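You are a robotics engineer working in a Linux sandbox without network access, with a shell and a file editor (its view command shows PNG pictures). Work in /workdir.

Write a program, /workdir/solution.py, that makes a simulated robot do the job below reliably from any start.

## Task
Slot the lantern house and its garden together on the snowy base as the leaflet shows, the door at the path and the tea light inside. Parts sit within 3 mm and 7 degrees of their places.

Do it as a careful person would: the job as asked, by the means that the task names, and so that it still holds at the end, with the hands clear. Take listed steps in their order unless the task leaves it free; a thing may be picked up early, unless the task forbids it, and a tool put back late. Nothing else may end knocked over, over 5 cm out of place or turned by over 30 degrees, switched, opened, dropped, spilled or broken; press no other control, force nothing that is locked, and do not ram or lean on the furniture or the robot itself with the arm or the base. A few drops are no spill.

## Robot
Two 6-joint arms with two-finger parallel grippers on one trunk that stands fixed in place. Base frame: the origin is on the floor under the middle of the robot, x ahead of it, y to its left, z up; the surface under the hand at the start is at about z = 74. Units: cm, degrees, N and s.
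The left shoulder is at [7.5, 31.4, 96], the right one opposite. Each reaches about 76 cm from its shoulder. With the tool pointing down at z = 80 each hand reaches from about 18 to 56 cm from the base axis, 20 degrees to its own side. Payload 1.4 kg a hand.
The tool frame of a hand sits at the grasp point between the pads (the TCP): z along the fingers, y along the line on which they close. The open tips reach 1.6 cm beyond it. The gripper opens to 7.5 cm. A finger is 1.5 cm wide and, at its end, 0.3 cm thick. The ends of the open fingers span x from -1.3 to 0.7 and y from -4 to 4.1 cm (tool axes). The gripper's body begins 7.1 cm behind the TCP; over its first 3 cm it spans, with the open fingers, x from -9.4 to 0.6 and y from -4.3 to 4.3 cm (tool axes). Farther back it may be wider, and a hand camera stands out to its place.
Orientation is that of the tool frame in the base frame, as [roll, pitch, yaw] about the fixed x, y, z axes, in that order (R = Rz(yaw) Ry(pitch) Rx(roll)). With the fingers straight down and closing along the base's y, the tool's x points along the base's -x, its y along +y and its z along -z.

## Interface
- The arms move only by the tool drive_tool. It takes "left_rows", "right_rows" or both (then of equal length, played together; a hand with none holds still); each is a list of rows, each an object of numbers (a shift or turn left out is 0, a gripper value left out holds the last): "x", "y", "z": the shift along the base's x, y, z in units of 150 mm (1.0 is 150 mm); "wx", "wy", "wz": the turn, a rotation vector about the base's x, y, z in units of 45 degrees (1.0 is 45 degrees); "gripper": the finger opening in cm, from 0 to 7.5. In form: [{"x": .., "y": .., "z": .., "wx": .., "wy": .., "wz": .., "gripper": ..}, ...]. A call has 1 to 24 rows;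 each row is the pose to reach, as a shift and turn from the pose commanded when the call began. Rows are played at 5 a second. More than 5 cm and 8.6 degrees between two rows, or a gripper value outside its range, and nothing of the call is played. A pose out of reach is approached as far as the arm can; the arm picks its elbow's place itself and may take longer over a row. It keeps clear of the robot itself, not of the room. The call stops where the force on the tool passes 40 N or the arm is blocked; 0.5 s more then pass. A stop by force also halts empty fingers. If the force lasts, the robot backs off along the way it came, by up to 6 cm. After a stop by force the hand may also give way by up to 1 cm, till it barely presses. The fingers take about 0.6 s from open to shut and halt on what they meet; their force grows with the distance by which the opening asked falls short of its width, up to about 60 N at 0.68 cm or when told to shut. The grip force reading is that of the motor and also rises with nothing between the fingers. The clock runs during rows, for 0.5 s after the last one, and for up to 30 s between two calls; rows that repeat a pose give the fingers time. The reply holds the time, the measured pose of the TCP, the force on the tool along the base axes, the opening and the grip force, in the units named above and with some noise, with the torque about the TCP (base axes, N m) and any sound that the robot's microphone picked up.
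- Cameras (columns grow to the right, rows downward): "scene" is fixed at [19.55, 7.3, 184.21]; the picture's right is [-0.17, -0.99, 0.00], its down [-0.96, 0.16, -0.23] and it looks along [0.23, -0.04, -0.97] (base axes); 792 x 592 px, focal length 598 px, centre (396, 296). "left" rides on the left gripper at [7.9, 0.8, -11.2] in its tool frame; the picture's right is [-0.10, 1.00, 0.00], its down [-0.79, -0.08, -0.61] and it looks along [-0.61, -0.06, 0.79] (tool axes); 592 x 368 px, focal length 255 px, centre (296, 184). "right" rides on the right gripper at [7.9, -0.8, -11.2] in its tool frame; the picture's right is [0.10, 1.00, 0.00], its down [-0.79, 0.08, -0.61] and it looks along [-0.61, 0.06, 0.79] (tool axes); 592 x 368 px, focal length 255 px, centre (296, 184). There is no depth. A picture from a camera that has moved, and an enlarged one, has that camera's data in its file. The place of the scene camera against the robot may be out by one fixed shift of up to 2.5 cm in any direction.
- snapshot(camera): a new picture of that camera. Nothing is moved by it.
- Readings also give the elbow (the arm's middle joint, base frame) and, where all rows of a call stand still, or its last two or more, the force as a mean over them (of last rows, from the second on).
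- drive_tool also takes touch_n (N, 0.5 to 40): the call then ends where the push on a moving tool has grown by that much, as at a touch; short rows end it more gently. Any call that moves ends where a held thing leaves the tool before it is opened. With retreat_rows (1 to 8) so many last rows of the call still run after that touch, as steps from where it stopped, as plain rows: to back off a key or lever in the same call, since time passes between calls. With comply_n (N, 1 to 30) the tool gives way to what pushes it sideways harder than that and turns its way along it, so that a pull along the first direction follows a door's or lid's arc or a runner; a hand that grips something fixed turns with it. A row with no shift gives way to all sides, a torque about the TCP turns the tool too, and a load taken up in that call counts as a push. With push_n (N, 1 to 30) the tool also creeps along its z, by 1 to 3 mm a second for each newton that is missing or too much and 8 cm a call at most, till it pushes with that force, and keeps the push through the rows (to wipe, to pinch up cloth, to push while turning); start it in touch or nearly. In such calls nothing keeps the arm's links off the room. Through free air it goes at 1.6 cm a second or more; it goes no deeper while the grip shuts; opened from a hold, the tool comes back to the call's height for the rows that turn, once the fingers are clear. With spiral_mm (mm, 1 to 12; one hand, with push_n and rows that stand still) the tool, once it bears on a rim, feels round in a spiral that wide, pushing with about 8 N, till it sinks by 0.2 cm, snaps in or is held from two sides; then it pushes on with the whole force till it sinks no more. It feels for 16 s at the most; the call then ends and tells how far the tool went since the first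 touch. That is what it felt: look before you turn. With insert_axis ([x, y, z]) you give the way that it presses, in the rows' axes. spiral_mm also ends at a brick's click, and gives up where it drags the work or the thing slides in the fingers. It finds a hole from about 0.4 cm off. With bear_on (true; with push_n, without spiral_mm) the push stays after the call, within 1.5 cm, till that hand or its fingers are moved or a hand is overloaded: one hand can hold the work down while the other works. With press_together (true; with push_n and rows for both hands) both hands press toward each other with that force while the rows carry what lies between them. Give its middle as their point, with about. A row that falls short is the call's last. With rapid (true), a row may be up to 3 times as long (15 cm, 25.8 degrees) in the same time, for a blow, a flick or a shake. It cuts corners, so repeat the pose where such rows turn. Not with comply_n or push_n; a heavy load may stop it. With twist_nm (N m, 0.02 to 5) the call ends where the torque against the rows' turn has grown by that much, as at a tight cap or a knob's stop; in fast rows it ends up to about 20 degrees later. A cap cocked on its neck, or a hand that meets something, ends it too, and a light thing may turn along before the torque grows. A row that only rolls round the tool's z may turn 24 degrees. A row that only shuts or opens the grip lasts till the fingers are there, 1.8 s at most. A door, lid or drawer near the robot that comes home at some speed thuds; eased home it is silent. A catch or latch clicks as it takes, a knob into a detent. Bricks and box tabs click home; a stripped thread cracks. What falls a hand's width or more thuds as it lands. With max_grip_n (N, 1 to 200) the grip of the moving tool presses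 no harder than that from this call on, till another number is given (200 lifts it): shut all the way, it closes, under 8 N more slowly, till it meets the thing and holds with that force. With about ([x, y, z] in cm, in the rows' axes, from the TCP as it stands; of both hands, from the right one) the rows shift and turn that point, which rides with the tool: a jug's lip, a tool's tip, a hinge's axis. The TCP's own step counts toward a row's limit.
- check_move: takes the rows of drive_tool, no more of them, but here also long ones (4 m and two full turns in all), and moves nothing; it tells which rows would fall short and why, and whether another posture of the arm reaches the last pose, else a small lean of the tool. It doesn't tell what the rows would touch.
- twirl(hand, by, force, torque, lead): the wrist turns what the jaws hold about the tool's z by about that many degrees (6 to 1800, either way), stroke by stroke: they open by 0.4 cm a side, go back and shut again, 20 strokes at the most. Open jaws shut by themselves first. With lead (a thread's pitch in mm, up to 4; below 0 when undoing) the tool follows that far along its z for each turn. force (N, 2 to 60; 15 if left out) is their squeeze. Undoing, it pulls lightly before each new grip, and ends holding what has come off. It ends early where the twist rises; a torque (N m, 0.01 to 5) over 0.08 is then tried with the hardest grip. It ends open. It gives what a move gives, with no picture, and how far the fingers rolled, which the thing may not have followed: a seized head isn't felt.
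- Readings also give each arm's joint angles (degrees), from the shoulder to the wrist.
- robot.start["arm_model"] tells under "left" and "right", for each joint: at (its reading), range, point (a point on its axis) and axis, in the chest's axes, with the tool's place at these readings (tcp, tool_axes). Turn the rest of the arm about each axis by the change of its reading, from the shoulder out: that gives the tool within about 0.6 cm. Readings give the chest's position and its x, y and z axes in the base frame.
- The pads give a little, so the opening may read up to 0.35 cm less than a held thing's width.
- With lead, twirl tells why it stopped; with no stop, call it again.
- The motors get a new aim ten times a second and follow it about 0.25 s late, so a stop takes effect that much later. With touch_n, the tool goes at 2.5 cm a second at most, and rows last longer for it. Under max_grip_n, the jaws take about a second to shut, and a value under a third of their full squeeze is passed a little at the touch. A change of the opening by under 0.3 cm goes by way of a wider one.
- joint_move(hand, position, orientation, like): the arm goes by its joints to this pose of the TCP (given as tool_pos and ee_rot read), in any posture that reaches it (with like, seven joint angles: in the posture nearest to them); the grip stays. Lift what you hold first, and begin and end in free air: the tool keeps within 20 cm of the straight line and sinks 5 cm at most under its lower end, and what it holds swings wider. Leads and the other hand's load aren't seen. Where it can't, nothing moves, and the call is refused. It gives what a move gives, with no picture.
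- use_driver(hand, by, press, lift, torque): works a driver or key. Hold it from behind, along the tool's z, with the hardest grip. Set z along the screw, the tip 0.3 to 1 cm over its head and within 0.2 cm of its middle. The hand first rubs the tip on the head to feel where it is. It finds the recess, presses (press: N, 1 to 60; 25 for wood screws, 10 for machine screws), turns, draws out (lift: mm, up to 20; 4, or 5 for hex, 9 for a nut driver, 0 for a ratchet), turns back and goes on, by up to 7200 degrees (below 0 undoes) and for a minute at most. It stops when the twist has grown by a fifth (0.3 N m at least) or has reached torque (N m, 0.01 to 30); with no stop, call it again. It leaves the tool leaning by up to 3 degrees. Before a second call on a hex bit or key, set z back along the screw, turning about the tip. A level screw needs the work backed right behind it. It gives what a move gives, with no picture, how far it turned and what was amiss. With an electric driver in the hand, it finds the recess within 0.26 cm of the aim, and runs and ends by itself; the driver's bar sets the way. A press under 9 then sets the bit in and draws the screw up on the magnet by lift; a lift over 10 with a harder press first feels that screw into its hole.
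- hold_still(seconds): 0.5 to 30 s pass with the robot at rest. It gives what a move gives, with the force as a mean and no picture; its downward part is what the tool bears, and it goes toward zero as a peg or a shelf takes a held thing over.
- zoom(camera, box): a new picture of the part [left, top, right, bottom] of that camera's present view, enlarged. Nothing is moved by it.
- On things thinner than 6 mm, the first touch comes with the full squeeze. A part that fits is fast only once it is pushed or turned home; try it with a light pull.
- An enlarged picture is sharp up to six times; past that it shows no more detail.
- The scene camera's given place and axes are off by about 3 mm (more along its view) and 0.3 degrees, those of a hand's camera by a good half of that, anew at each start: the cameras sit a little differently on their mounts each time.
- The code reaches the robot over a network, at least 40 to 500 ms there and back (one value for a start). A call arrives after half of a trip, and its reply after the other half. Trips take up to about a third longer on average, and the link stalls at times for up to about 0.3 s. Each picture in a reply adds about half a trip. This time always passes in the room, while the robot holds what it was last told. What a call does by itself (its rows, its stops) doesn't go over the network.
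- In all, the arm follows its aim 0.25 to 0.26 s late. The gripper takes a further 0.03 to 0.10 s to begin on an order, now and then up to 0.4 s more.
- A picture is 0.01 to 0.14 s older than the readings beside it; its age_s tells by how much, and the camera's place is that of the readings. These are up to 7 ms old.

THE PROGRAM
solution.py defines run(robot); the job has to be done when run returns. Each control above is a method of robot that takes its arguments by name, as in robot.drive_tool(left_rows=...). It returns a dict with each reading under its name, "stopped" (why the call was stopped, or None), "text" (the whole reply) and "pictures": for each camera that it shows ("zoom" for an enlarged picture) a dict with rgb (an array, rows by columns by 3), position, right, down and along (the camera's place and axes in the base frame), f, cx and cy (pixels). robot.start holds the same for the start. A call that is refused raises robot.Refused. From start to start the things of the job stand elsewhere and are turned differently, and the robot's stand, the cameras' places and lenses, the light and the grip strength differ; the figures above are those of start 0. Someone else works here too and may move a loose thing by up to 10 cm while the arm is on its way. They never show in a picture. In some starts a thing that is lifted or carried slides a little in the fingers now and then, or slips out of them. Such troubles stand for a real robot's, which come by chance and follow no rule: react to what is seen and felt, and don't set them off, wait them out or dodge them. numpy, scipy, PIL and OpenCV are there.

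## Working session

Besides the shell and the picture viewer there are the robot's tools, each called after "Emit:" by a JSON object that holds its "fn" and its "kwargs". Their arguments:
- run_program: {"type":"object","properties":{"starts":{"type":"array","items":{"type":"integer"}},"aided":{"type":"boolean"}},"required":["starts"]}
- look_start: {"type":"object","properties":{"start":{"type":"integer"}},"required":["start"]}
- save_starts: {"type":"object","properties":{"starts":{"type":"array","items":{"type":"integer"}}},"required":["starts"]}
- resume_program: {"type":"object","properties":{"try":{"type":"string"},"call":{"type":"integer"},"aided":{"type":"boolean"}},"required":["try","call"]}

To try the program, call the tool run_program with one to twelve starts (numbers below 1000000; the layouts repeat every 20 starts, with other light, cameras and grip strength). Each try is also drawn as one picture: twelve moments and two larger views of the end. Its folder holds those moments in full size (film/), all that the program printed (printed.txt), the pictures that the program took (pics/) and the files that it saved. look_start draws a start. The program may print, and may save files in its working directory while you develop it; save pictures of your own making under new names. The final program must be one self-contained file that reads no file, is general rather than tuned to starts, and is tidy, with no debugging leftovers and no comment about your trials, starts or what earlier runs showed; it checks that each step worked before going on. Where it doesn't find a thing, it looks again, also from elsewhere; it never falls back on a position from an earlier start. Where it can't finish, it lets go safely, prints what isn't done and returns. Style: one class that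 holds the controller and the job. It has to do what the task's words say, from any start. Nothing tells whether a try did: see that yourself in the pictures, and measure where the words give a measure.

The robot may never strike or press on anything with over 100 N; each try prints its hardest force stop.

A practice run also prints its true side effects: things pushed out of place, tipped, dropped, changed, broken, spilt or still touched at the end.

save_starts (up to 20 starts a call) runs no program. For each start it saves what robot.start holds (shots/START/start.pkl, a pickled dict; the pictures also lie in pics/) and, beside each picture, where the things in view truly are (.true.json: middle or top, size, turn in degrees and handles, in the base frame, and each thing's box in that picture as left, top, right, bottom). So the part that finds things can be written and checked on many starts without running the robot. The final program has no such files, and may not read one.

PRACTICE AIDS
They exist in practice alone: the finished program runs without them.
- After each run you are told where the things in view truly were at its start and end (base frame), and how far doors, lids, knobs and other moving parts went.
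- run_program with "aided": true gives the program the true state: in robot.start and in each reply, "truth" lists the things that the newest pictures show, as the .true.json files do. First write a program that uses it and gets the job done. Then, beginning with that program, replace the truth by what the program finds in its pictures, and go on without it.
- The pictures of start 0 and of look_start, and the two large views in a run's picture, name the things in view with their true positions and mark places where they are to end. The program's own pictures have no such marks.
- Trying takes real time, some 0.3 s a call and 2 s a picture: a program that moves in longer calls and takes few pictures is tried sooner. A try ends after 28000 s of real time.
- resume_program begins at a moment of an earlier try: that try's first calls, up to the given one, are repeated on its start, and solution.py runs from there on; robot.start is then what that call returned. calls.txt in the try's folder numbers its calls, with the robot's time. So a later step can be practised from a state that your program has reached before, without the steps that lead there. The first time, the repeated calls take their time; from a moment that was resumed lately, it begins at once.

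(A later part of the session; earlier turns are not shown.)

```bash
cd /workdir && cat src/e_control.py
```

```text
# ------------------------------------------------------------------------------- the controller

# What is unknown of each arm: its joints' zeros, their passing play, and the pose of its shoulder.
JOINT_ZEROS, JOINT_PLAY = [1.5, 1.0, 1.5, 3.5, 2.0, 2.0], [0.12, 0.12, 0.18, 0.25, 0.25, 0.15]
SHOULDER_POSE, STAND_POSE, JITTER = [1.2, 0.4, 0.6, 0.4, 0.9, 0.1], [20, 20, 10], np.repeat([0.03, 0.08], 3)
# Hand poses in the robot's frame, for the left side: x, y, z, heading, tilt.
PARK, AGAINST_WALL = (23, 47, 100, 0, 5), (30, 47, 102, 0, 30)
OUTLOOKS = [(26, 22, 100, -25, 0), (42, 20, 100, -10, 10), (30, 20, 99, -70, 0), (36, 12, 98, 45, 10)]
WATCH_POSTS = np.array([(x, y, 98) for x in (22, 30, 38, 46) for y in (2, 14, 26, 38, 50)])
LEAFLET_PLACE = shift(22.5, 0, TABLE_Z)
MEETING_PLACE = (26, -8, 89), (40, 8, 97)
GRIP_FORCE, FULL_FORCE, TOUCH = 35, 200, 7
LET_GO, WIDE, LIFT = 1.1, 2.2, 2.0
NO_WAY, PATIENCE = 1e3, 18
FUMBLES = [(0, 0), (0, 0), (0, 0.12), (0, -0.12), (0.12, 0), (-0.12, 0)]


def cheapest(costs, count):
    """The indices of up to so many of the least costs that are possible at all."""
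    return np.argsort(costs)[:min((costs < NO_WAY).sum(), count)]


def cheaper(way, other):
    return other if other.cost < way.cost else way


def lowest(bodies):
    """The height of the lowest point of the bodies, each a shape with a series of poses."""
    return np.min([apply(poses, model.corners)[..., 2].min(1) for model, poses in bodies], 0)


class Builder:
    """Holds the robot, what is known of the things around it, and the job."""

    def __init__(self, robot):
        self.robot, self.reply = robot, robot.start
        self.errors = np.r_[-ARM_REACH, np.zeros(38)]
        self.doubt = np.diag(np.square(STAND_POSE + 2 * (JOINT_ZEROS + JOINT_PLAY + SHOULDER_POSE)))
        self.board, self.trunk = thing('board', board_shape()), thing('trunk', trunk_shape())
        self.leaflet = thing('leaflet', leaflet_shape(), LEAFLET_PLACE)
        self.parts = {item.name: item for item in make_parts()}
        self.base, self.base_placed, self.glances = self.parts['base'], False, []
        self.arms = [self.make_arm(hand, 3 + 18 * i) for i, hand in enumerate(SIDE)]
        self.frames = {**self.parts, 'board': self.board}
        self.update_arms()

    def make_arm(self, hand, first):
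        tool = thing(hand + ' hand', hand_shape())
        mount = inv(self.reading(hand)) @ camera_pose(self.reply['pictures'][hand])
        return Record(hand=hand, first=first, tool=tool, mount=mount, camera=thing('camera', None, mount, tool),
                      fingers=[thing('finger', finger_shape(side), parent=tool) for side in (1, -1)],
                      command=self.reading(hand), read=self.reading(hand), skew=np.eye(4), gap=0.0, parked=False,
                      load=None, width=0.0, origin=None, close_ups=[])

    # ---- where the hands truly are

    def reading(self, hand):
        pose = shift(*self.reply[hand + '_tool_pos'])
        pose[:3, :3] = Rotation.from_euler('xyz', self.reply[hand + '_ee_rot'], degrees=True).as_matrix()
        return pose

    @staticmethod
    def arm_errors(arm, errors):
        """The true place of the arm's foot, and what is to be added to its joint readings."""
        own = errors[..., arm.first:arm.first + 18]
        shoulder = shift(SHOULDER_X, SIDE[arm.hand] * SHOULDER_Y, SHOULDER_Z)
        stand = planar(errors[..., 0], errors[..., 1], -BOARD_OVER_FLOOR, errors[..., 2])
        return stand @ shoulder @ from_vector(own[..., 12:]) @ inv(shoulder), own[..., :6] + own[..., 6:12]

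    def true_pose(self, arm, joints, errors=None):
        foot, offsets = self.arm_errors(arm, self.errors if errors is None else errors)
        return foot @ forward(arm.hand, joints + offsets)

    def joints_for(self, arm, poses, least_elbow=LEAST_ELBOW):
        foot, offsets = self.arm_errors(arm, self.errors)
        return inverse(arm.hand, inv(foot) @ poses, least_elbow + offsets[2]) - offsets

    def within_limits(self, arm, poses, least_elbow=LEAST_ELBOW):
        return self.joints_for(arm, poses, least_elbow).clip(JOINT_LOW + 1, JOINT_HIGH - 1)

    def aim(self, arm):
        return self.true_pose(arm, inverse(arm.hand, arm.command))

    def update_arms(self):
        self.trunk.pose = planar(*self.errors[:2], -BOARD_OVER_FLOOR, self.errors[2])
        for arm in self.arms:
            arm.gap = self.reply[arm.hand + '_finger_gap']
            arm.tool.pose = self.true_pose(arm, inverse(arm.hand, arm.read))
            for finger, side in zip(arm.fingers, (1, -1)):
                finger.pose = shift(y=side * arm.gap / 2)

    def sensitivity(self, arm):
        """The predicted pose of the hand and its derivative by the errors."""
        steps = np.vstack([np.zeros(39), np.eye(39) * 0.01])
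        poses = self.true_pose(arm, inverse(arm.hand, arm.read), self.errors + steps)
        return poses[0], to_vector(inv(poses[0]) @ poses[1:]).T / 0.01

    def hand_doubt(self, arm):
        slope = self.sensitivity(arm)[1]
        return slope @ self.doubt @ slope.T + np.diag(JITTER ** 2)

    def learn(self, arm, covariance):
        """Corrects the arm's errors by the pose in which the hand has just been seen (a Kalman step)."""
        before = self.errors
        for _ in range(4):
            (predicted, slope), expected = self.sensitivity(arm), self.hand_doubt(arm)
            miss = to_vector(inv(predicted) @ arm.tool.pose) + slope @ (self.errors - before)
            gain = self.doubt @ slope.T @ np.linalg.inv(expected)
            self.errors = before + gain @ miss
        self.doubt = self.doubt - gain @ (expected - covariance) @ gain.T

    def forget_play(self, arm, distance):
        play, keep = np.arange(arm.first + 6, arm.first + 12), np.ones(39)
        keep[play] = np.exp(-0.1 - distance / 12)
        self.errors, self.doubt = self.errors * keep, self.doubt * np.outer(keep, keep)
        self.doubt[play, play] += (1 - keep[play] ** 2) * np.square(JOINT_PLAY)

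    # ---- moving

    def call(self, arm, rows, **options):
        self.reply = self.robot.drive_tool(**{arm.hand + '_rows': rows}, **options)
        for each in self.arms:
            each.read = self.reading(each.hand) @ each.skew
        self.update_arms()
        return self.reply['stopped']

    def command_after(self, arm, goal, stopped):
        """The pose from which the next call's rows will count."""
        reached = self.reading(arm.hand)
        if "row's line" in stopped:
            line = between(arm.command, goal, np.linspace(0, 1, 400))
            return line[apart(line, reached)[0].argmin()]
        return reached if stopped or 'out of reach' in self.reply['text'] else goal

    def play(self, arm, joints, **options):
        """Drives through these joint angles, at least one row each. Returns why it stopped, if it did."""
        commands = forward(arm.hand, rows_through(arm.hand, np.vstack([inverse(arm.hand, arm.command), joints]))[1:])
        self.forget_play(arm, apart(arm.command, commands[-1])[0])
        arm.parked, arm.close_ups = False, []
        for chunk in np.array_split(commands, (len(commands) + 23) // 24):
            steps = np.c_[(chunk - arm.command)[:, :3, 3] / 15, to_vector(chunk @ inv(arm.command))[:, 3:] / 45]
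            stopped = self.call(arm, [dict(zip(('x', 'y', 'z', 'wx', 'wy', 'wz'), row)) for row in steps.tolist()], **options)
            arm.command = self.command_after(arm, chunk[-1], stopped or '')
            if arm.load and (arm.gap < 0.08 or 'left the tool' in (stopped or '')):
                item, arm.load = arm.load, None
                lose(item)
                raise InterruptedError(f'the {item.name} slipped out of the fingers')
            if stopped:
                return stopped
        return None

    def move(self, arm, goal, step=1.0, **options):
        """Goes straight to a true pose, by that many cm a row."""
        start = self.aim(arm)
        return self.play(arm, self.within_limits(arm, between(start, goal, row_shares(start, goal, step, 3 * step))), **options)

    def swing(self, arm, joints):
        """Goes in the joints to these angles; it starts and ends gently, as the links would swing on."""
        even = rows_through(arm.hand, [inverse(arm.hand, arm.command), joints])
        rows = np.arange(len(even) + 2)
        way = np.cumsum(np.minimum(np.minimum(rows + 1, rows[::-1] + 0.5), 3))
        stopped = self.play(arm, interp1d(np.linspace(0, 1, len(even)), even, axis=0)(way / way[-1]))
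        if stopped and apart(arm.read, forward(arm.hand, joints))[0] > 2.5:
            raise InterruptedError(f'the {arm.hand} arm was stopped on its way')

    def set_fingers(self, arm, opening, force=GRIP_FORCE):
        return self.call(arm, [{'gripper': float(min(opening, 7.5))}], max_grip_n=force)

    def other(self, arm):
        return self.arms[arm is self.arms[0]]

    def holder(self, item):
        return next((arm for arm in self.arms if arm.load is item), None)

    def found(self):
        return [item for item in self.parts.values() if present(item)]

    def landmarks(self):
        return self.found() + [self.board]

    def things(self):
        hands = [piece for arm in self.arms for piece in [arm.tool] + arm.fingers]
        return hands + self.landmarks() + [self.leaflet, self.trunk]

    def obstacles(self, arm):
        return [item for item in self.things() if not rides_on(item, arm.tool)]

    @staticmethod
    def room(bodies, others):
        """The least gap between the bodies and the others or the table."""
        gaps = [clearance(model, poses, other.shape, world(other)) for model, poses in bodies for other in others]
        return np.min(gaps + [lowest(bodies) - TABLE_Z], 0)

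    @staticmethod
    def hand_bodies(arm, poses, gap):
        return [(arm.tool.shape, poses)] + [(finger.shape, poses @ shift(y=side * gap / 2))
                                            for finger, side in zip(arm.fingers, (1, -1))]

    def moving_bodies(self, arm, poses):
        load = [(arm.load.shape, poses @ arm.load.pose)] if arm.load else []
        return self.hand_bodies(arm, poses, arm.gap) + load

    def travel(self, arm, goal, alone=True):
        """Takes the hand over everything in the way to a true pose, or as near to it as the arm reaches."""
        if alone:
            self.park(self.other(arm))
        joints = np.array([inverse(arm.hand, arm.command), self.within_limits(arm, goal)])
        ends = self.true_pose(arm, joints)
        heights, elbows = lowest(self.moving_bodies(arm, ends)), np.minimum(joints[:, 2], EASY_ELBOW)
        near = norm(ends[0, :2, 3] - ends[1, :2, 3]) < 7 and apart(*ends)[1] < 20
        best = (-np.inf, None)
        for ahead, level in product((0, 9), (0, 10.5, 14.5, 18, 22)[0 if near else 1:]):
            over = self.within_limits(arm, raised(ends, np.maximum(level - heights, 0)), elbows)
            bypass = self.within_limits(arm, shift(ahead) @ self.true_pose(arm, over.mean(0)), EASY_ELBOW)
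            corners = np.array([joints[0], over[0], bypass if ahead else over[0], over[1], joints[1]])
            poses = self.true_pose(arm, np.vstack([np.linspace(a, b, count) for a, b, count
                                                   in zip(corners, corners[1:], (8, 20 if ahead else 1, 30, 8))]))
            gaps = self.room(self.moving_bodies(arm, poses), self.obstacles(arm))
            need = np.min([gap + 0.15 * apart(end, poses)[0] for gap, end in zip(gaps[[0, -1]], ends)], 0)
            best = max(best, ((gaps - np.minimum(need, 1.8)).min(), corners), key=lambda trial: trial[0])
            if best[0] > -0.3:
                break
        if best[0] < -1.5:
            raise InterruptedError(f'the {arm.hand} hand has no free way')
        for before, corner in zip(best[1], best[1][1:]):
            if abs(corner - before).max() > 0.3:
                self.swing(arm, corner)

    @staticmethod
    def own_side(arm, place):
        """Joint angles for a place of the left hand, or for its mirror image."""
        x, y, z, heading, tilt = place
        return inverse(arm.hand, hand_pose(x, SIDE[arm.hand] * y, z, SIDE[arm.hand] * heading, tilt))

    def park(self, arm):
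        if not arm.parked:
            self.travel(arm, self.true_pose(arm, self.own_side(arm, PARK)), alone=False)
            arm.parked = True

    # ---- looking

    def close_up(self, arm, view, points):
        box = zoom_box(view, points)
        return make_view(self.robot.zoom(camera=arm.hand, box=box)['pictures']['zoom'], arm.camera)

    def picture(self, arm):
        picture = self.robot.snapshot(camera=arm.hand)['pictures'][arm.hand]
        arm.read = camera_pose(picture) @ inv(arm.mount)
        arm.skew = inv(self.reading(arm.hand)) @ arm.read
        self.update_arms()
        return make_view(picture, arm.camera)

    def fit_camera(self, arm):
        """Finds how the camera sits on the hand, from the outline of the fingers."""
        self.set_fingers(arm, 7.5)
        wide = self.picture(arm)
        views = [wide, self.close_up(arm, wide, apply(arm.tool.pose, [(0, -5, 1.6), (0, 5, 1.6)]))]
        things, free = [arm.tool] + arm.fingers, freedom(arm.camera, [0.25] * 3 + [0.2] * 3)
        search(wide, things, arm.fingers, free, 1000)
        refine(views, things, arm.fingers, [free], (8, 4, 3))

    def loose_things(self):
        return [item for item in self.found() if not item.parent and not in_rack(item)]

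    def freedom_of(self, item, factor=1):
        """The ways in which the fingers, a slot or the ground leave the item free."""
        holder = self.holder(item)
        if holder:
            by_edges = item.flat and holder.width > PLY
            spread = [0.1, 0.1, 0.1, 1.5, 1.5, 1.5] if by_edges else [0.1, 0, 0.1, 0.15, 1.5, 0.15]
            return freedom(item, factor * np.array(spread), holder.tool.pose @ shift(z=1.2))
        if item is self.base:
            return upright_freedom(item, 0.2 * factor, 0, 0, 0.7 * factor)
        if item.flat and item.parent or in_rack(item):
            return freedom(item, factor * np.array([0.06, 0, 0.12 if item.parent else 0, 1.0, 0.8, 0.5]))
        return upright_freedom(item, 0.2 * factor, 0 if item.parent else 0.1 * factor, 1.5 * factor, 2.0 * factor)

    def agreement(self, arm):
        """The share of the edges that agreed in the last fit, and their amount."""
        agreed, amount = np.sum([(item.share * item.amount, item.amount)
                                 for item in self.landmarks() if item is not arm.load], 0)
        return max(agreed / amount, self.board.share - 0.08) if agreed > 25 else 0, amount

    def register(self, arm, view, loose):
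        """Fits the hand and the loose things to a wide view. Returns the hand's freedom, or None if nothing fits.
        Where there is nothing to see, an arm that is well known goes by its readings."""
        things, wanted, doubt = self.things(), self.landmarks(), self.hand_doubt(arm)
        hand, vagueness = freedom(arm.tool, doubt), np.sqrt(np.trace(doubt[3:, 3:]))
        freedoms = [hand] + [self.freedom_of(item) for item in loose]
        if vagueness > 3:
            fit_board(view, hand)
        start, fits = poses_of(freedoms), []
        for attempt in range(6 if vagueness > 3 else 4):
            if attempt or vagueness > 0.8:
                spread = np.linalg.inv(np.linalg.inv(doubt * 4 ** attempt) + np.diag(np.repeat([1.5, 2.5], 3) ** -2))
                search(view, things, wanted, freedom(arm.tool, spread), 3000)
            hand.covariance = refine([view], things, wanted, freedoms, (8, 4))[:6, :6]
            share, amount = self.agreement(arm)
            if share > 0.72 or amount < 40 and vagueness < 1.5 and not attempt:
                return hand
            fits.append((share - 0.04 * min(attempt, 2), poses_of(freedoms)))
            restore(start)
        share, poses = max(fits, key=lambda fit: fit[0])
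        if share < (0.6 if vagueness > 1.5 else 0.5):
            self.update_arms()
            return None
        restore(poses)
        hand.covariance = refine([view], things, wanted, freedoms, (4,))[:6, :6]
        return hand

    def look(self, arm, loose, points=None):
        """Takes a picture, and a close-up of the points, and fits the hand's pose and the loose things' to them.
        What the other hand holds is fitted to that hand's last close-up as well.
        Returns the wide view, or None if it shows too little that is known."""
        view, other = self.picture(arm), self.other(arm)
        hand = self.register(arm, view, [item for item in loose if points is None or not item.parent])
        if hand is None:
            return None
        if points is not None:
            things, wanted = self.things(), self.landmarks()
            arm.close_ups, view.enlarged = [self.close_up(arm, view, points)], np.array(zoom_box(view, points))
            views = [each for each in other.close_ups if among(other.load, loose) and not edge_on(each, other.load)]
            views += [view] + arm.close_ups
            hand.covariance = refine(views, things, wanted, [hand] + [self.freedom_of(item) for item in loose])[:6, :6]
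            for item in loose:
                if item.share < 0.65 and item.amount > 20:
                    self.look_harder(views, item)
            view.enlarged = None
        self.learn(arm, hand.covariance)
        return view

    def look_harder(self, views, item):
        """Tries whether the item fits better a little way off."""
        best = (evidence(item) + 0.15 * item.amount, item.pose, item.share, item.amount)
        start = item.pose
        for factor in (3, 7):
            item.pose = start
            search(views[-1], self.things(), [item], self.freedom_of(item, factor), 1000)
            refine(views, self.things(), [item], [self.freedom_of(item, 2)])
            if item.share > (MISFITS if self.holder(item) else FITS):
                best = max(best, (evidence(item), item.pose, item.share, item.amount), key=lambda fit: fit[0])
        _, item.pose, item.share, item.amount = best

    def check(self, arm, loose, points):
        """A close look that must find the first of the loose things, and the seated ones still in their places."""
        if self.look(arm, loose, points) is None:
            raise InterruptedError(f'the {arm.hand} camera did not find its bearings')
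        if loose and missing(loose[0]) and not self.holder(loose[0]):
            lose(loose[0])
            raise InterruptedError(f'the {loose[0].name} is not where it was')
        for item in loose:
            if self.seated(item) and not self.review(item):
                raise InterruptedError(f'the {item.name} has left its place')

    def vantage(self, arm, item, pose):
        """The hand pose from which the camera best sees the face of the item at this pose."""
        points, busy = apply(pose, item.shape.skin[::4]), self.other(arm)
        spots = apply(self.trunk.pose, WATCH_POSTS * (1, SIDE[arm.hand], 1))
        wrist = apply(inv(self.trunk.pose) @ busy.tool.pose, [(0, 0, 0), (-4, 0, -20), (8, 0, -12)])
        aside = SIDE[arm.hand] * (apply(inv(self.trunk.pose), spots)[:, None, 1] - wrist[:, 1])
        spots = spots[aside.min(1) > min(16, aside.min(1).max() - 1)]
        ways = points.mean(0) - spots
        headings = np.degrees(np.arctan2(ways[:, 1], ways[:, 0]))[:, None] + np.repeat([-30, -15, 0, 15, 30], 5)
        posts = hand_pose(*spots.T[..., None], headings, np.tile([0, 10, 20, 32, 45], 5))
        seen = apply(inv(posts @ arm.camera.pose), points.mean(0)[None])[..., 0, :]
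        off_centre = norm((seen[..., :2] / seen[..., 2:] - (0, -0.38)) / (0.8, 0.25), axis=-1)
        costs = self.reach_cost(arm, posts, 0) / 20 + off_centre ** 4 / 20
        screens, best = [each for each in self.obstacles(arm) if each is not item], []
        for post, cost in zip(posts[np.arange(len(posts)), costs.argmin(1)], costs.min(1)):
            view = Record(camera=thing('camera', pose=post @ arm.camera.pose), f=1.0, centre=np.zeros(2), screens=[])
            way = points.mean(0) - view.camera.pose[:3, 3]
            free = cast(view, screens, project(view, points))[0] > apply(inv(view.camera.pose), points)[:, 2] - 0.3
            facing = min(abs(way @ pose[:3, 1]) / norm(way), 0.6) if item.flat or item.twin == 180 else 0.6
            best.append((free.mean() * facing - norm(way) / 300 - cost, post))
        return max(best, key=lambda trial: trial[0])[1]

    def watch(self, arm, item, pose):
        """Brings this hand to where it sees the item at this pose."""
        self.travel(arm, self.vantage(arm, item, pose), alone=False)
        self.clear_view(arm)

    def clear_view(self, arm):
        if not arm.load and arm.gap < 7:
            self.set_fingers(arm, 7.5)

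    def on_table(self, points):
        before_leaflet = apply(inv(self.leaflet.pose), points)
        return inside(points, TABLE) & ((before_leaflet[:, 0] < 0.5) | (abs(before_leaflet[:, 1]) > 21))

    def over_base(self, points):
        return (abs(apply(inv(world(self.base)), points)[..., :2]) < self.base.shape.high[:2]).all(-1) & self.base.known

    def floor(self, points):
        """How low a thing can be at these places, in a slot as well."""
        return np.where(self.over_base(points), BASE_HEIGHT - 0.8, ground(points))

    def on_sight_line(self, view, item, spot, rest):
        """The item in a rest and in all its turns, on the base or the ground, where the camera sees it at the spot."""
        pixel, lain = project(view, spot[None]), resting(item.shape, rest)
        height = apply(lain, [item.shape.centre])[0, 2]
        floor = BASE_HEIGHT if self.over_base(on_level(view, pixel, BASE_HEIGHT + height))[0] else ground(spot)
        return list(planar(*on_level(view, pixel, floor + height)[0, :2], floor, np.array(item.turns)) @ lain)

    def find_again(self, arm, view, item):
        """Tries whether a lost thing is where it was, in its rack or in its seat."""
        last = item.pose
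        seats = [(each.seats[0], self.frames[each.on]) for each in STEPS if each.name == item.name]
        for item.pose, item.parent in [(last, None)] + [(item.rack, None)] * item.flat + seats:
            item.known = True
            if present(item) and inside(project(view, [middle(item)])[0], np.outer((0, 1), view.size), 15):
                if self.look(arm, [item], corners_of(item)) and item.share > FOUND and item.amount > 45:
                    return
        item.pose, item.parent, item.known = last, None, False

    def detect(self, arm, item):
        """Searches the newest glance for a thing whose place is not known: first as it would rest on level ground,
        and then, with the help of the glances before, as it may lean anywhere."""
        view, others, last = self.glances[-1], self.landmarks(), item.pose
        spots, areas = sightings(view, others, item)
        nearness = 1 / (1 + item.seen * (norm(spots - middle(item), axis=1) / 12) ** 2)
        spots = spots[np.argsort(-areas * nearness)]
        for spot in spots[self.on_table(spots)][:3]:
            views = [view]
            if item is not self.base:
                views.append(frozen(self.close_up(arm, view, spot + 0.8 * max(item.shape.size) * AROUND), view.screens))
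            clues = [colour_clue(each, others, item.shape, spot) for each in self.glances[-3:-1] + views[-1:]]
            poses = [pose for rest in item.rests for pose in self.on_sight_line(view, item, spot, rest)]
            sureness = recognise(views, clues[-1:], others, item, poses, 0.2, item.rock)
            if sureness < 0.9 and item is not self.base and (item.seen or len(self.glances) > 4):
                poses = likely_poses(clues, item, spot, self.floor) + [item.pose]
                sureness = max(sureness, recognise(self.glances[-3:-1] + views, clues, others, item, poses, 0.3, 5))
            if sureness > 0.77 - 0.01 * len(self.glances) and not any(doubles(item, other) for other in self.found()):
                item.known = item.seen = True
                return
        item.pose = last

    def level_base(self):
        self.base.pose = planar(*self.base.pose[:2, 3], BASE_HEIGHT, yaw_of(self.base.pose))

    def seated(self, item):
        return item is not self.base and item.parent is self.frames[STEP_OF[item.name].on]

    def review(self, item, tolerance=LEEWAY):
        """Judges whether the part was last seen in its place; if so, it rides on what carries it from now on."""
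        step = STEP_OF[item.name]
        on, centre = self.frames[step.on], [item.shape.centre]
        pose = inv(world(on)) @ world(item)
        offset = norm(apply(step.seats, centre)[:, 0] - apply(pose, centre), axis=1)
        angle = apart(step.seats, pose)[1] if len(item.turns) > 1 else tilt_of(pose)
        fits = ((offset < min(tolerance, LEEWAY)) & (angle < 6.5)).any()
        item.pose, item.parent = (pose, on) if fits else (world(item), None)
        return fits

    def take_stock(self, arm, view):
        """Gives up things that are no longer where they were, and searches the view for those that aren't known."""
        for item in self.parts.values():
            walled_in = item.name == 'tea light' and item.parent
            if present(item) and item.share < MISFITS and item.amount > 12 and not (walled_in or self.holder(item)):
                if self.look(arm, [item], corners_of(item)) and missing(item):
                    lose(item)
                elif self.seated(item):
                    self.review(item)
        for item in self.parts.values():
            if not item.known:
                if item.seen:
                    self.find_again(arm, view, item)
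                if not item.known:
                    self.detect(arm, item)
                if item.known and item is self.base:
                    self.base_placed = False
                elif item.known and self.base.known:
                    self.review(item)
            if item.known and unsure(item) and item.amount > 12:
                compare_twin(self.close_up(arm, view, corners_of(item)), self.things(), item)
            self.level_base()

    def find_leaflet(self, view):
        search(view, self.things(), [self.leaflet], freedom(self.leaflet, [1.5, 4, 0, 0, 0, 7]), 2000)
        refine([view], self.things(), [self.leaflet], [freedom(self.leaflet, [1, 1, 0, 0, 0, 2])])
        if evidence(self.leaflet) < 8 or abs(self.leaflet.pose[0, 3] - LEAFLET_PLACE[0, 3]) > 5:
            self.leaflet.pose = LEAFLET_PLACE

    def outlooks(self):
        """Arms with poses to look from: toward where things were lost, and then over the whole table."""
        for item in self.parts.values():
            side = np.sign((inv(self.trunk.pose) @ world(item))[1, 3])
            for arm in sorted(self.arms, key=lambda each: -side * SIDE[each.hand]):
                if item.seen and not item.known:
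                    self.park(self.other(arm))
                    guess = lying(item, middle(item), RANDOM.uniform(0, 360), RANDOM.choice(item.rests))
                    yield arm, self.vantage(arm, item, guess)
        for place in OUTLOOKS:
            for arm in self.arms:
                aside = RANDOM.uniform(-1, 1, 5) * (3, 5, 1, 12, 4) * self.base_placed
                yield arm, self.true_pose(arm, self.own_side(arm, place + aside))

    def survey(self, least=2):
        """Looks over the table from at least so many places, and on till every part has been found."""
        self.glances = []
        for count, (arm, pose) in enumerate(self.outlooks(), 1):
            self.travel(arm, pose)
            self.clear_view(arm)
            view = self.look(arm, self.loose_things())
            if view is None:
                self.doubt[:3, :3] += np.diag([2.0, 2.0, 3.0]) ** 2
                continue
            if self.leaflet.pose is LEAFLET_PLACE:
                self.find_leaflet(view)
            self.glances.append(frozen(view, [each for each in self.things() if not among(each, self.landmarks())]))
            self.take_stock(arm, view)
            if count >= least and all(item.known and not unsure(item) for item in self.parts.values()):
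                return

    def get_ready(self):
        """Spreads the arms, and finds how the cameras sit."""
        for arm in self.arms:
            self.swing(arm, np.r_[self.own_side(arm, PARK)[0], inverse(arm.hand, arm.command)[1:]])
        for arm in self.arms:
            self.swing(arm, self.own_side(arm, AGAINST_WALL))
            self.fit_camera(arm)
```

```bash
cd /workdir && cat src/f_handling.py src/g_run.py
```

```text
    # ---- planning

    def reach_cost(self, arm, poses, rise):
        """What it costs to reach these poses and to rise from them, by the joints' limits and the hand's tilt."""
        joints = self.joints_for(arm, np.stack([poses, raised(poses, rise)]))
        margin, stretch = joint_margin(joints).min(0), np.maximum(44 - joints[..., 2].min(0), 0) / 2
        tilt = ((180 - tilt_of(poses)) / 42) ** 2 * np.where(poses[..., 2, 0] > 0, 2, 1)
        return np.where(margin > 3, 10 / np.maximum(margin, 3) + stretch + tilt, NO_WAY)

    def reach_costs(self, poses, rise):
        return np.array([self.reach_cost(arm, poses, rise) for arm in self.arms])

    def surroundings(self, item):
        return [other for other in self.landmarks() + [self.leaflet, self.trunk] if other is not item]

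    def room_cost(self, poses, opening, others):
        """What it costs to have an open hand at these poses, by how near it comes to the others."""
        body, *fingers = self.hand_bodies(self.arms[0], poses, opening)
        wide, gap = self.room([body], others), self.room(fingers, others)
        cost = 6 * np.maximum(1.3 - wide, 0) ** 2 + 2 * np.maximum(1 - gap, 0) ** 2
        return np.where(np.minimum(wide, gap) > 0.1, cost, NO_WAY)

    def with_room(self, item, costs, poses, openings, enough=40):
        """Adds the cost of the room to each arm's costs, from the cheapest on till enough are possible."""
        least, room = costs.min(0).ravel(), np.full(costs[0].size, NO_WAY)
        poses, openings = poses.reshape(-1, 4, 4), np.broadcast_to(openings, costs[0].shape).ravel()
        rank = least.reshape(-1, costs.shape[-1]).argsort(0).argsort(0).ravel()
        order = np.argsort(least + 2 * rank)[:min((least < NO_WAY).sum(), 800)]
        for first in range(0, len(order), 80):
            some = order[first:first + 80]
            room[some] = self.room_cost(poses[some], openings[some], self.surroundings(item))
            if (room < NO_WAY).sum() >= enough:
                break
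        return costs + room.reshape(costs[0].shape)

    def holds_at(self, item, grasps, pose):
        """The grasps, with what each costs each arm where the item lies at this pose."""
        picks = raised(pose @ grasps.pose, 0.25 * grasps.low)
        return grasps, self.with_room(item, grasps.cost + self.reach_costs(picks, 3), picks, grasps.opening, 200)

    def holds_now(self, item, grasps):
        holder = self.holder(item)
        if holder is None:
            return self.holds_at(item, grasps, world(item))
        return (np.rec.array([(inv(item.pose), holder.width, holder.width + LET_GO, 0, False)], GRASP),
                np.array([[0.0 if arm is holder else NO_WAY] for arm in self.arms]))

    def seat_costs(self, step, grasps, costs, enough=40):
        """The step's goals, and the cost of reaching them for each arm, goal and grasp."""
        goals = world(self.frames[step.on]) @ step.seats
        puts = goals[:, None] @ grasps.pose
        costs = costs[..., None, :] + self.reach_costs(puts, step.entry + 1.5)
        return goals, self.with_room(self.parts[step.name], costs, puts, grasps.width + LET_GO, enough)

    def onward_costs(self, step, grasps):
        """What the step costs each arm once it holds the part with each of the grasps."""
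        return self.seat_costs(step, grasps, grasps.cost, 200)[1].min(1)

    def plan(self, step, holds):
        """The cheapest way to do the step with one of these holds; it costs NO_WAY or more if there is none."""
        goals, costs = self.seat_costs(step, *holds)
        hand, goal, grasp = np.unravel_index(costs.argmin(), costs.shape)
        return Record(cost=costs.min(), step=step, arm=self.arms[hand], grasp=holds[0][grasp], goal=goals[goal])

    def free_spots(self, item, keep_clear=NO_POINTS):
        """Level places on the board or the table with room round them, the handiest first."""
        spots = np.mgrid[-27:16:3, -45:40:3, :1].reshape(3, -1).T.astype(float)
        radius = norm(np.sort(item.shape.size)[1:]) / 2
        taken = np.vstack([apply(world(other), other.shape.skin) for other in self.found() if other is not item]
                          + [RACK_POINTS, keep_clear])
        room = KDTree(taken[:, :2]).query(spots[:, :2])[0] - radius
        level = abs((abs(spots[:, :2]) - BOARD_HALF).max(1)) > radius
        ahead = apply(inv(self.trunk.pose), spots)
        good = (room > 1.5) & level & ~self.over_base(spots) & (ahead[:, 0] > 21 + radius)
        good &= inside(spots, SAFE_GROUND, radius) & self.on_table(spots)
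        order = np.argsort(norm(ahead[:, :2] - (34, 0), axis=1) / 6 - np.minimum(room, 5))
        return spots[order[good[order]], :2]

    def cheapest_at(self, poses, grasps, costs):
        """For each pose of an item, the least cost of reaching it with one of the grasps that the costs allow."""
        totals = [np.full(len(poses), NO_WAY)]
        for arm, own in zip(self.arms, costs):
            for grasp in cheapest(own, 60):
                hands = poses @ grasps.pose[grasp]
                sunk = lowest(self.hand_bodies(arm, hands, grasps.opening[grasp])) < ground(poses[:, :3, 3])
                totals.append(own[grasp] + self.reach_cost(arm, hands, 3) + NO_WAY * sunk)
        return np.min(totals, 0)

    def plan_halt(self, item, holds, onward=None, keep_clear=NO_POINTS):
        """A way to set the item down in its rack or at a free spot, from which the onward step can be done."""
        if item.flat:
            return self.plan(step(item.name, item.rack, ALONG, 0.8, on='board'), holds)
        leans = not item.parent and apart(world(item), settled(item))[1] > 12
        poses = np.array([lying(item, spot, yaw, rest) for spot in self.free_spots(item, keep_clear)[:60:2]
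                          for rest in item.rests + [item.pose] * int(leans) for yaw in range(0, 360, 30)]).reshape(-1, 4, 4)
        costs, best = self.cheapest_at(poses, *holds), Record(cost=NO_WAY)
        if onward:
            costs += self.cheapest_at(poses, item.grasps, self.onward_costs(onward, item.grasps))
        for count, index in enumerate(cheapest(costs, 300)):
            if costs[index] + count / 20 >= best.cost:
                break
            way = self.plan(step(item.name, poses[index], [0], 0.2, on='board'), holds)
            if onward and way.cost < best.cost:
                way.cost += self.plan(onward, self.holds_at(item, item.grasps, way.goal)).cost
            best = cheaper(best, way)
        return best

    def plan_halts(self, item, holds):
        """A way to stand the item upright at a free spot, or to a halt from which that can be done."""
        places = [lying(item, spot, 0, item.rests[0]) for spot in self.free_spots(item)[:40:4]]
        if not places:
            return Record(cost=NO_WAY)
        stand = step(item.name, np.array(places), ALL_ROUND[::2], 0.2, on='board')
        way = self.plan(stand, holds) if tilt_of(world(item)) > 45 else Record(cost=NO_WAY)
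        return way if way.cost < NO_WAY else self.plan_halt(item, holds, stand)

    def meeting_cost(self, arm, poses):
        """What it costs to have the hand here and to back off; the camera should have the board in view."""
        costs = np.maximum(self.reach_cost(arm, poses, 0), self.reach_cost(arm, poses @ shift(z=-6), 0))
        return costs + 6 * np.maximum((poses @ arm.camera.pose)[..., 2, 2] + 0.7, 0)

    def plan_handover(self, item, holds, takes, onward):
        """A way to pass the item to the other hand, for which each of the takes has these onward costs."""
        places = apply(self.trunk.pose, RANDOM.uniform(*MEETING_PLACE, (2500, 3)))
        turns = Rotation.from_quat(RANDOM.normal(size=(len(places), 4))).as_rotvec(degrees=True)
        poses, best = from_vector(np.c_[places, turns]) @ shift(*-item.shape.centre), Record(cost=NO_WAY)
        others, backs = self.surroundings(item), shift(z=np.array([0, -2.5, -6]))
        poses = poses[self.room([(item.shape, poses)], others) > 2.5]
        for giver, giving, taking in zip(self.arms, holds[1], onward[::-1]):
            some = cheapest(taking, 60)
            if not len(some) or giving.min() >= NO_WAY:
                continue
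            taking, some = taking[some] + self.meeting_cost(self.other(giver), poses[:, None] @ takes.pose[some]), takes[some]
            for index in cheapest(giving, 12):
                give = holds[0][index]
                costs = taking + giving[index] + self.meeting_cost(giver, poses @ give.pose)[:, None]
                costs += self.passing_cost(give, some)
                for pose, take in zip(*np.unravel_index(cheapest(costs.ravel(), 20), costs.shape)):
                    hands = poses[pose] @ np.concatenate([give.pose @ backs, some.pose[take] @ backs])
                    if costs[pose, take] < best.cost and self.room(self.hand_bodies(giver, hands, 7.5), others).min() > 1.5:
                        best = Record(cost=costs[pose, take], step=None, arm=giver, grasp=give, goal=poses[pose], take=some[take])
        return best

    def passing_cost(self, give, takes):
        """What it costs to bring one hand to each of the takes while the other holds on, and to take that one away."""
        aloft, arm, gaps = shift(z=100), self.arms[0], []
        for out, back in ((0, 0), (0, 2.5), (0, 6), (2.5, 0)):
            giver = [thing('hand', *body) for body in self.hand_bodies(arm, aloft @ give.pose @ shift(z=-out), give.width + 0.5)]
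            gaps.append(self.room(self.hand_bodies(arm, aloft @ takes.pose @ shift(z=-back), takes.width + WIDE), giver))
        gap = np.min(gaps, 0)
        return np.where(gap > 0.3, 3 * np.maximum(1.5 - gap, 0) ** 2, NO_WAY)

    def plan_route(self, goal):
        """The way to do a step, or else the first leg of a way round, by halts or by the other hand."""
        item = self.parts[goal.name]
        for grasps in (item.grasps, item.all_grasps):
            holds = self.holds_now(item, grasps)
            way = self.plan(goal, holds)
            if way.cost > (20 if item.flat else 8) and not in_rack(item):
                way = cheaper(way, self.plan_halt(item, holds, goal))
            if not item.flat and way.cost >= NO_WAY:
                way = self.plan_halts(item, holds)
            if way.cost < NO_WAY:
                return way
        way = self.plan_handover(item, holds, item.grasps, self.onward_costs(goal, item.grasps))
        if way.cost >= NO_WAY:
            spare = item.all_grasps[~item.all_grasps.low]
            way = self.plan_handover(item, holds, spare, spare.cost + RANDOM.uniform(0, 4, (2, len(spare))))
        return way

    def rehearse(self, pose):
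        """The cost of the whole building with the base at this pose, and the things that it would shut in."""
        before, total, shut_in = [(item, item.pose, item.parent) for item in self.parts.values()], 0, []
        self.base.pose = pose
        for each in STEPS:
            item = self.parts[each.name]
            holds = self.holds_now(item, item.grasps)
            cost = self.plan(each, holds).cost
            if cost > 8 and not item.flat:
                shut_in += [item] * bool(holds[1].min() >= NO_WAY)
                cost = min(cost, self.onward_costs(each, item.grasps).min() + 4)
            total += min(cost, 30)
            item.pose, item.parent = each.seats[0], self.frames[each.on]
        for item, pose, parent in before:
            item.pose, item.parent = pose, parent
        return total, shut_in

    def base_costs(self, poses):
        """How hard the building is to reach with the base at each of these poses."""
        total = np.zeros(len(poses))
        for each in STEPS[1:]:
            item, costs = self.parts[each.name], []
            seats = (poses if each.on == 'base' else poses @ ROOF_SEAT)[:, None] @ each.seats
            for arm in self.arms:
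                picks = item.grasps.cost + (self.reach_cost(arm, item.pose @ item.grasps.pose, 3) if item.flat else 0)
                some = np.argsort(picks)[:10]
                puts = self.reach_cost(arm, seats[:, :, None] @ item.grasps.pose[some], each.entry + 1.5)
                costs.append((puts + picks[some]).min((1, 2)))
            total += np.minimum(np.min(costs, 0), 30)
        return total

    def sweeps(self, path, points):
        """Whether the base comes too near to the points along this path."""
        gaps = (abs(apply(inv(path), points)[..., :2]) - self.base.shape.high[:2]).max(2).min(1)
        return gaps.min() < min(1.0, gaps[0] - 0.05) or gaps[-1] < 1.0

    def plan_asides(self, items, path):
        """Ways to move the items clear of the base along this path."""
        swept = np.vstack([apply(path, self.base.shape.skin * grow).reshape(-1, 3) for grow in (1, (1.25, 1.35, 1))])
        return [self.plan_halt(item, self.holds_now(item, item.all_grasps), keep_clear=swept) for item in items]

    def plan_base(self):
        """Where the base is best built on, how to carry it there, and how to move things out of the way first."""
        grid = np.mgrid[-8:5:2, -6:5:2, 0:360:15].reshape(3, -1)
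        goals = planar(grid[0], grid[1], BASE_HEIGHT, grid[2])
        slots = apply(goals, [(x, y, 0) for x, y, _ in SLOTS.values()])
        ahead = apply(inv(self.trunk.pose) @ goals, self.base.shape.corners)[..., 0].min(1)
        goals = goals[(abs(slots[..., 0]).max(1) < BOARD_HALF[0] - 1) & (ahead > 22)]
        distance, angle = apart(self.base.pose, goals)
        efforts, (limit, shut_in), trials = 2 + distance / 15 + angle / 120, self.rehearse(self.base.pose), 0
        best, grasps = Record(arm=None, path=self.base.pose[None], asides=[], shut_in=shut_in), self.base.grasps
        fixed = np.vstack([RACK_POINTS] + [corners_of(item) for item in self.found() if in_rack(item)])
        for guess, effort, goal in sorted(zip(self.base_costs(goals) + efforts, efforts, goals), key=lambda trial: trial[0]):
            if guess >= limit or trials >= (8 if limit < 40 else 20):
                break
            path = between(self.base.pose, goal, np.linspace(0, 1, 13))
            if self.sweeps(path, fixed):
                continue
            blocking = [item for item in self.loose_things() if item is not self.base and self.sweeps(path, corners_of(item))]
            reach = (grasps.cost + self.reach_costs(path[:, None] @ grasps.pose, 3).max(1)) / 2 + 3 * len(blocking) + effort
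            if guess + reach.min() - effort >= limit:
                continue
            (cost, shut_in), trials = self.rehearse(goal), trials + 1
            for hand, index in zip(*np.unravel_index(cheapest(reach.ravel(), 20), reach.shape)):
                hands, others = path @ grasps.pose[index], self.surroundings(self.base)
                if cost + reach[hand, index] < limit and self.room_cost(hands, grasps.opening[index], others).max() < NO_WAY:
                    asides = self.plan_asides(blocking, path)
                    if all(aside.cost < NO_WAY for aside in asides):
                        limit = cost + reach[hand, index]
                        best = Record(arm=self.arms[hand], grasp=grasps[index], path=path, asides=asides, shut_in=shut_in)
                    break
        best.asides += [aside for aside in self.plan_asides(best.shut_in, best.path) if aside.cost < NO_WAY]
        return best

    # ---- handling

    def settle(self, arm, goal):
        """Makes up for the hand's miss of a pose. It arrives from above, so the joints rub as in the descent to come."""
        start = self.aim(arm)
        aim = tidy(goal @ inv(arm.tool.pose) @ start)
        way = [between(start, raised(aim, 0.7), row_shares(start, raised(aim, 0.7), 1.0, 3)), raised(aim, [0.7, 0.35, 0])]
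        self.play(arm, self.within_limits(arm, np.concatenate(way)))

    def feel_to(self, arm, goal, step=0.4):
        """Shifts the hand to the goal's place unless it touches something. Returns the distance left."""
        for _ in range(3):
            before = arm.tool.pose[:3, 3]
            stopped = self.move(arm, shift(*(goal[:3, 3] - before)) @ self.aim(arm), step, touch_n=TOUCH)
            left, moved = norm(arm.tool.pose[:3, 3] - [goal[:3, 3], before], axis=1)
            if left < 0.15 or stopped and moved < 0.15:
                break
        return left

    def touch_down(self, arm, depth):
        self.move(arm, raised(self.aim(arm), -depth), 0.2, touch_n=TOUCH)

    def rise(self, arm, height):
        self.move(arm, raised(self.aim(arm), height), 0.6)

    def grip(self, arm, item, grasp):
        """Brings the open fingers round the item, which may be in the other hand, and closes them on it."""
        giver, pick = self.holder(item), world(item) @ grasp.pose
        up = np.array([0, 0, 1]) - pick[2, 1] * pick[:3, 1]
        back = -pick[:3, 2] if giver or norm(up) < 0.7 else up / norm(up)
        height = ((corners_of(item) - apply(pick, [(0, 0, FINGERTIP)])) @ back).max() + 0.8
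        opening, firmness = grasp.width + WIDE if giver else grasp.opening, FULL_FORCE if item is self.base else GRIP_FORCE

        def over(distance):
            return shift(*back * distance) @ world(item) @ grasp.pose

        shun(item, grasp)  # till it has worked
        self.travel(arm, over(height + 5), alone=not giver)
        self.set_fingers(arm, opening)
        self.check(arm, [item], corners_of(item))
        self.travel(arm, over(height + 1), alone=not giver)
        self.move(arm, over(height))
        for _ in range(4):
            self.check(arm, [item], corners_of(item) if item is not self.base else apply(over(0), 3 * AROUND))
            miss = to_vector(inv(over(height)) @ arm.tool.pose)
            if abs(miss[1]) < 0.07 and norm(miss[:3]) < 0.2 and norm(miss[3:]) < 1.2:
                break
            self.settle(arm, over(height))
        if self.feel_to(arm, over(0)) < np.clip(0.4 * height - 0.3, 0.35, 0.7):
            if grasp.low:
                self.touch_down(arm, 0.5)
            self.look(arm, [item], apply(over(0), 3 * AROUND))
            self.set_fingers(arm, 0, firmness)
            if max(grasp.width - 0.45, 0.1) < arm.gap < grasp.width + 0.2:
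                pads = shift(z=1.2)
                slide = to_vector(inv(arm.tool.pose @ pads) @ over(0) @ pads) * [1, 0, 1, 0, 1, 0]
                item.pose, item.parent = tidy(pads @ from_vector(slide) @ inv(pads) @ inv(grasp.pose)), arm.tool
                arm.load, arm.width, arm.origin = item, grasp.width, arm.tool.pose
                shun(item, grasp, -3)
                return
            self.set_fingers(arm, opening)
        self.move(arm, over(height))
        item.lead = 0.0
        raise InterruptedError(f'the fingers missed the {item.name}')

    def take(self, arm, item, grasp):
        lift = STEP_OF[item.name].entry + 1 if self.over_base(middle(item)[None])[0] else LIFT
        self.grip(arm, item, grasp)
        if self.feel_to(arm, raised(arm.tool.pose, lift), 0.3) > 0.6:
            self.let_go(arm, None)
            shun(item, grasp)
            raise InterruptedError(f'the {item.name} did not come free')

    def let_go(self, arm, parent):
        item, arm.load = arm.load, None
        item.parent, item.pose = parent, tidy(inv(world(parent)) @ world(item) if parent else world(item))
        self.set_fingers(arm, arm.width + LET_GO)
        self.rise(arm, max(corners_of(item)[:, 2].max() + 1.2 - apply(arm.tool.pose, [(0, 0, FINGERTIP)])[0, 2], 1.0))

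    def hand_over(self, way):
        giver, taker, item = way.arm, self.other(way.arm), way.arm.load
        self.travel(giver, way.goal @ inv(item.pose))
        self.check(giver, [item], corners_of(item))
        self.grip(taker, item, way.take)
        giver.load = None
        self.set_fingers(giver, giver.width + LET_GO)
        self.move(giver, self.aim(giver) @ shift(z=-6), 0.6)
        self.park(giver)

    def put(self, way):
        """Lines the held part up over its seat, lowers it home and lets it go."""
        arm, item, step, on = way.arm, way.arm.load, way.step, self.frames[way.step.on]
        seat, height, watcher = inv(world(on)) @ way.goal, step.entry + 0.45, self.other(arm)
        names = () if on is self.board else dict.fromkeys((step.on, 'base', *step.supports))
        supports = [self.parts[name] for name in names]

        def over(level, offset=(0, 0)):
            return raised(world(on) @ seat @ shift(*offset), level) @ inv(item.pose)

        def scene():
            return np.vstack([corners_of(item), apply(world(on) @ seat, item.shape.corners)])

        self.travel(arm, over(height + 6))
        self.check(arm, supports + [item], scene())
        self.travel(arm, over(height + 1.5))
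        self.watch(watcher, item, raised(world(on) @ seat, height / 2))
        for offset in FUMBLES:
            self.move(arm, over(height + 0.5))
            for _ in range(5):
                self.check(arm, supports, scene())
                self.look(watcher, [item], scene())
                miss = to_vector(inv(over(height, offset) @ item.pose) @ world(item))
                if norm(miss[:2]) < 0.06 and abs(miss[2]) < 0.2 and norm(miss[3:]) < 1.0:
                    break
                self.settle(arm, over(height, offset))
            if self.feel_to(arm, over(0.25, offset)) < 0.2:
                self.feel_to(arm, over(-step.press, offset), 0.12)
            if arm.tool.pose[2, 3] - over(0)[2, 3] < np.clip(step.entry - 0.25, 0.3, 0.75):
                item.pose = inv(arm.tool.pose) @ world(on) @ seat
                self.let_go(arm, None if on is self.board else on)
                if on is self.board and not in_rack(item):
                    item.pose = settled(item)
                self.look(arm, supports + [item], corners_of(item))
                self.look(watcher, [item], corners_of(item))
                return
            self.rise(arm, over(height)[2, 3] - arm.tool.pose[2, 3])
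        raise InterruptedError(f'the {item.name} did not go in')

    def deliver(self, item, way):
        if not way.arm.load:
            self.take(way.arm, item, way.grasp)
        if way.step:
            self.put(way)
        else:
            self.hand_over(way)

    def carry_base(self, way):
        """Carries the base by its ring, well clear of the board, which it would else drag along."""
        arm = way.arm
        self.grip(arm, self.base, way.grasp)
        start, goal = world(self.base), way.path[-1]
        hands = between(start, goal, row_shares(start, goal, 0.8, 3)) @ inv(self.base.pose)
        self.rise(arm, LIFT + 0.7)
        self.play(arm, self.within_limits(arm, raised(hands, LIFT + 0.7)))
        self.settle(arm, raised(hands[-1], LIFT / 2))
        self.touch_down(arm, LIFT)
        self.let_go(arm, None)
        self.level_base()
        self.rise(arm, 5)
        self.check(arm, [self.base], corners_of(self.base))

    def put_back(self, arm):
        """Lowers what the hand holds where it was taken, till it rests."""
        self.travel(arm, raised(arm.origin, 3))
        self.touch_down(arm, lowest(self.moving_bodies(arm, arm.tool.pose[None]))[0] - TABLE_Z)
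        self.let_go(arm, None)

    # ---- the job

    def undone(self):
        return [each for each in STEPS if not self.seated(self.parts[each.name])]

    def place_base(self):
        """Moves one thing out of the base's way, or the base to where both hands can work on it, if that is needed."""
        way = self.plan_base()
        if way.asides:
            self.deliver(self.parts[way.asides[0].step.name], way.asides[0])
        elif way.arm:
            self.carry_base(way)
        else:
            self.base_placed = True

    def advance(self):
        """One leg of the work: with what a hand holds, or else with the base, or else with the next part."""
        held, undone = [STEP_OF[arm.load.name] for arm in self.arms if arm.load], self.undone()
        step, placing = (held + undone)[0], not (self.base_placed or held) and len(undone) == len(STEPS)
        item = self.parts[step.name]
        for needed in self.parts.values() if placing else (self.base, self.frames[step.on], item):
            if not needed.known:
                raise InterruptedError(f'the {needed.name} was not found')
        if placing:
            self.place_base()
            return
        way = self.plan_route(step) if step is undone[0] else self.plan_halt(item, self.holds_now(item, item.grasps))
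        if way.cost >= NO_WAY:
            if not self.holder(item):
                lose(item)
            raise InterruptedError(f'no hand can bring the {item.name} to its place')
        self.deliver(item, way)
        if way.step is step:
            item.placings += 1
            for each in (self.frames[step.on], item):
                if each is not self.base:
                    self.review(each, STEP_OF[each.name].tolerance + 0.04 * max(each.placings - 1, 0))
                    if missing(each):
                        lose(each)

    def build(self):
        """Does the steps in their order. After any trouble, and at the end, it looks round before it goes on."""
        self.get_ready()
        tries, outlooks = Counter(), 4
        while outlooks or self.undone():
            tries[len(self.undone())] += 1
            if max(tries.values()) > PATIENCE:
                raise InterruptedError('there was no headway')
            try:
                if outlooks:
                    self.survey(outlooks)
                    outlooks = 0
                else:
                    self.advance()
                    outlooks = 0 if self.undone() else 4
            except InterruptedError as trouble:
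                print(f'{trouble}; looking round')
                outlooks = max(outlooks, 2)

    def finish(self):
        """Sets down what a hand still holds, and takes both hands clear."""
        for arm in sorted(self.arms, key=lambda each: not each.load):
            try:
                if arm.load:
                    self.put_back(arm)
                self.park(arm)
            except (InterruptedError, self.robot.Refused) as trouble:
                print(trouble)


def run(robot):
    builder = Builder(robot)
    try:
        builder.build()
    except (InterruptedError, robot.Refused) as trouble:
        print(f'Stopping: {trouble}')
    builder.finish()
    undone = [each.name for each in builder.undone()]
    print('Not in place: ' + ', '.join(undone) if undone else 'The lantern house and its garden are built.')
```

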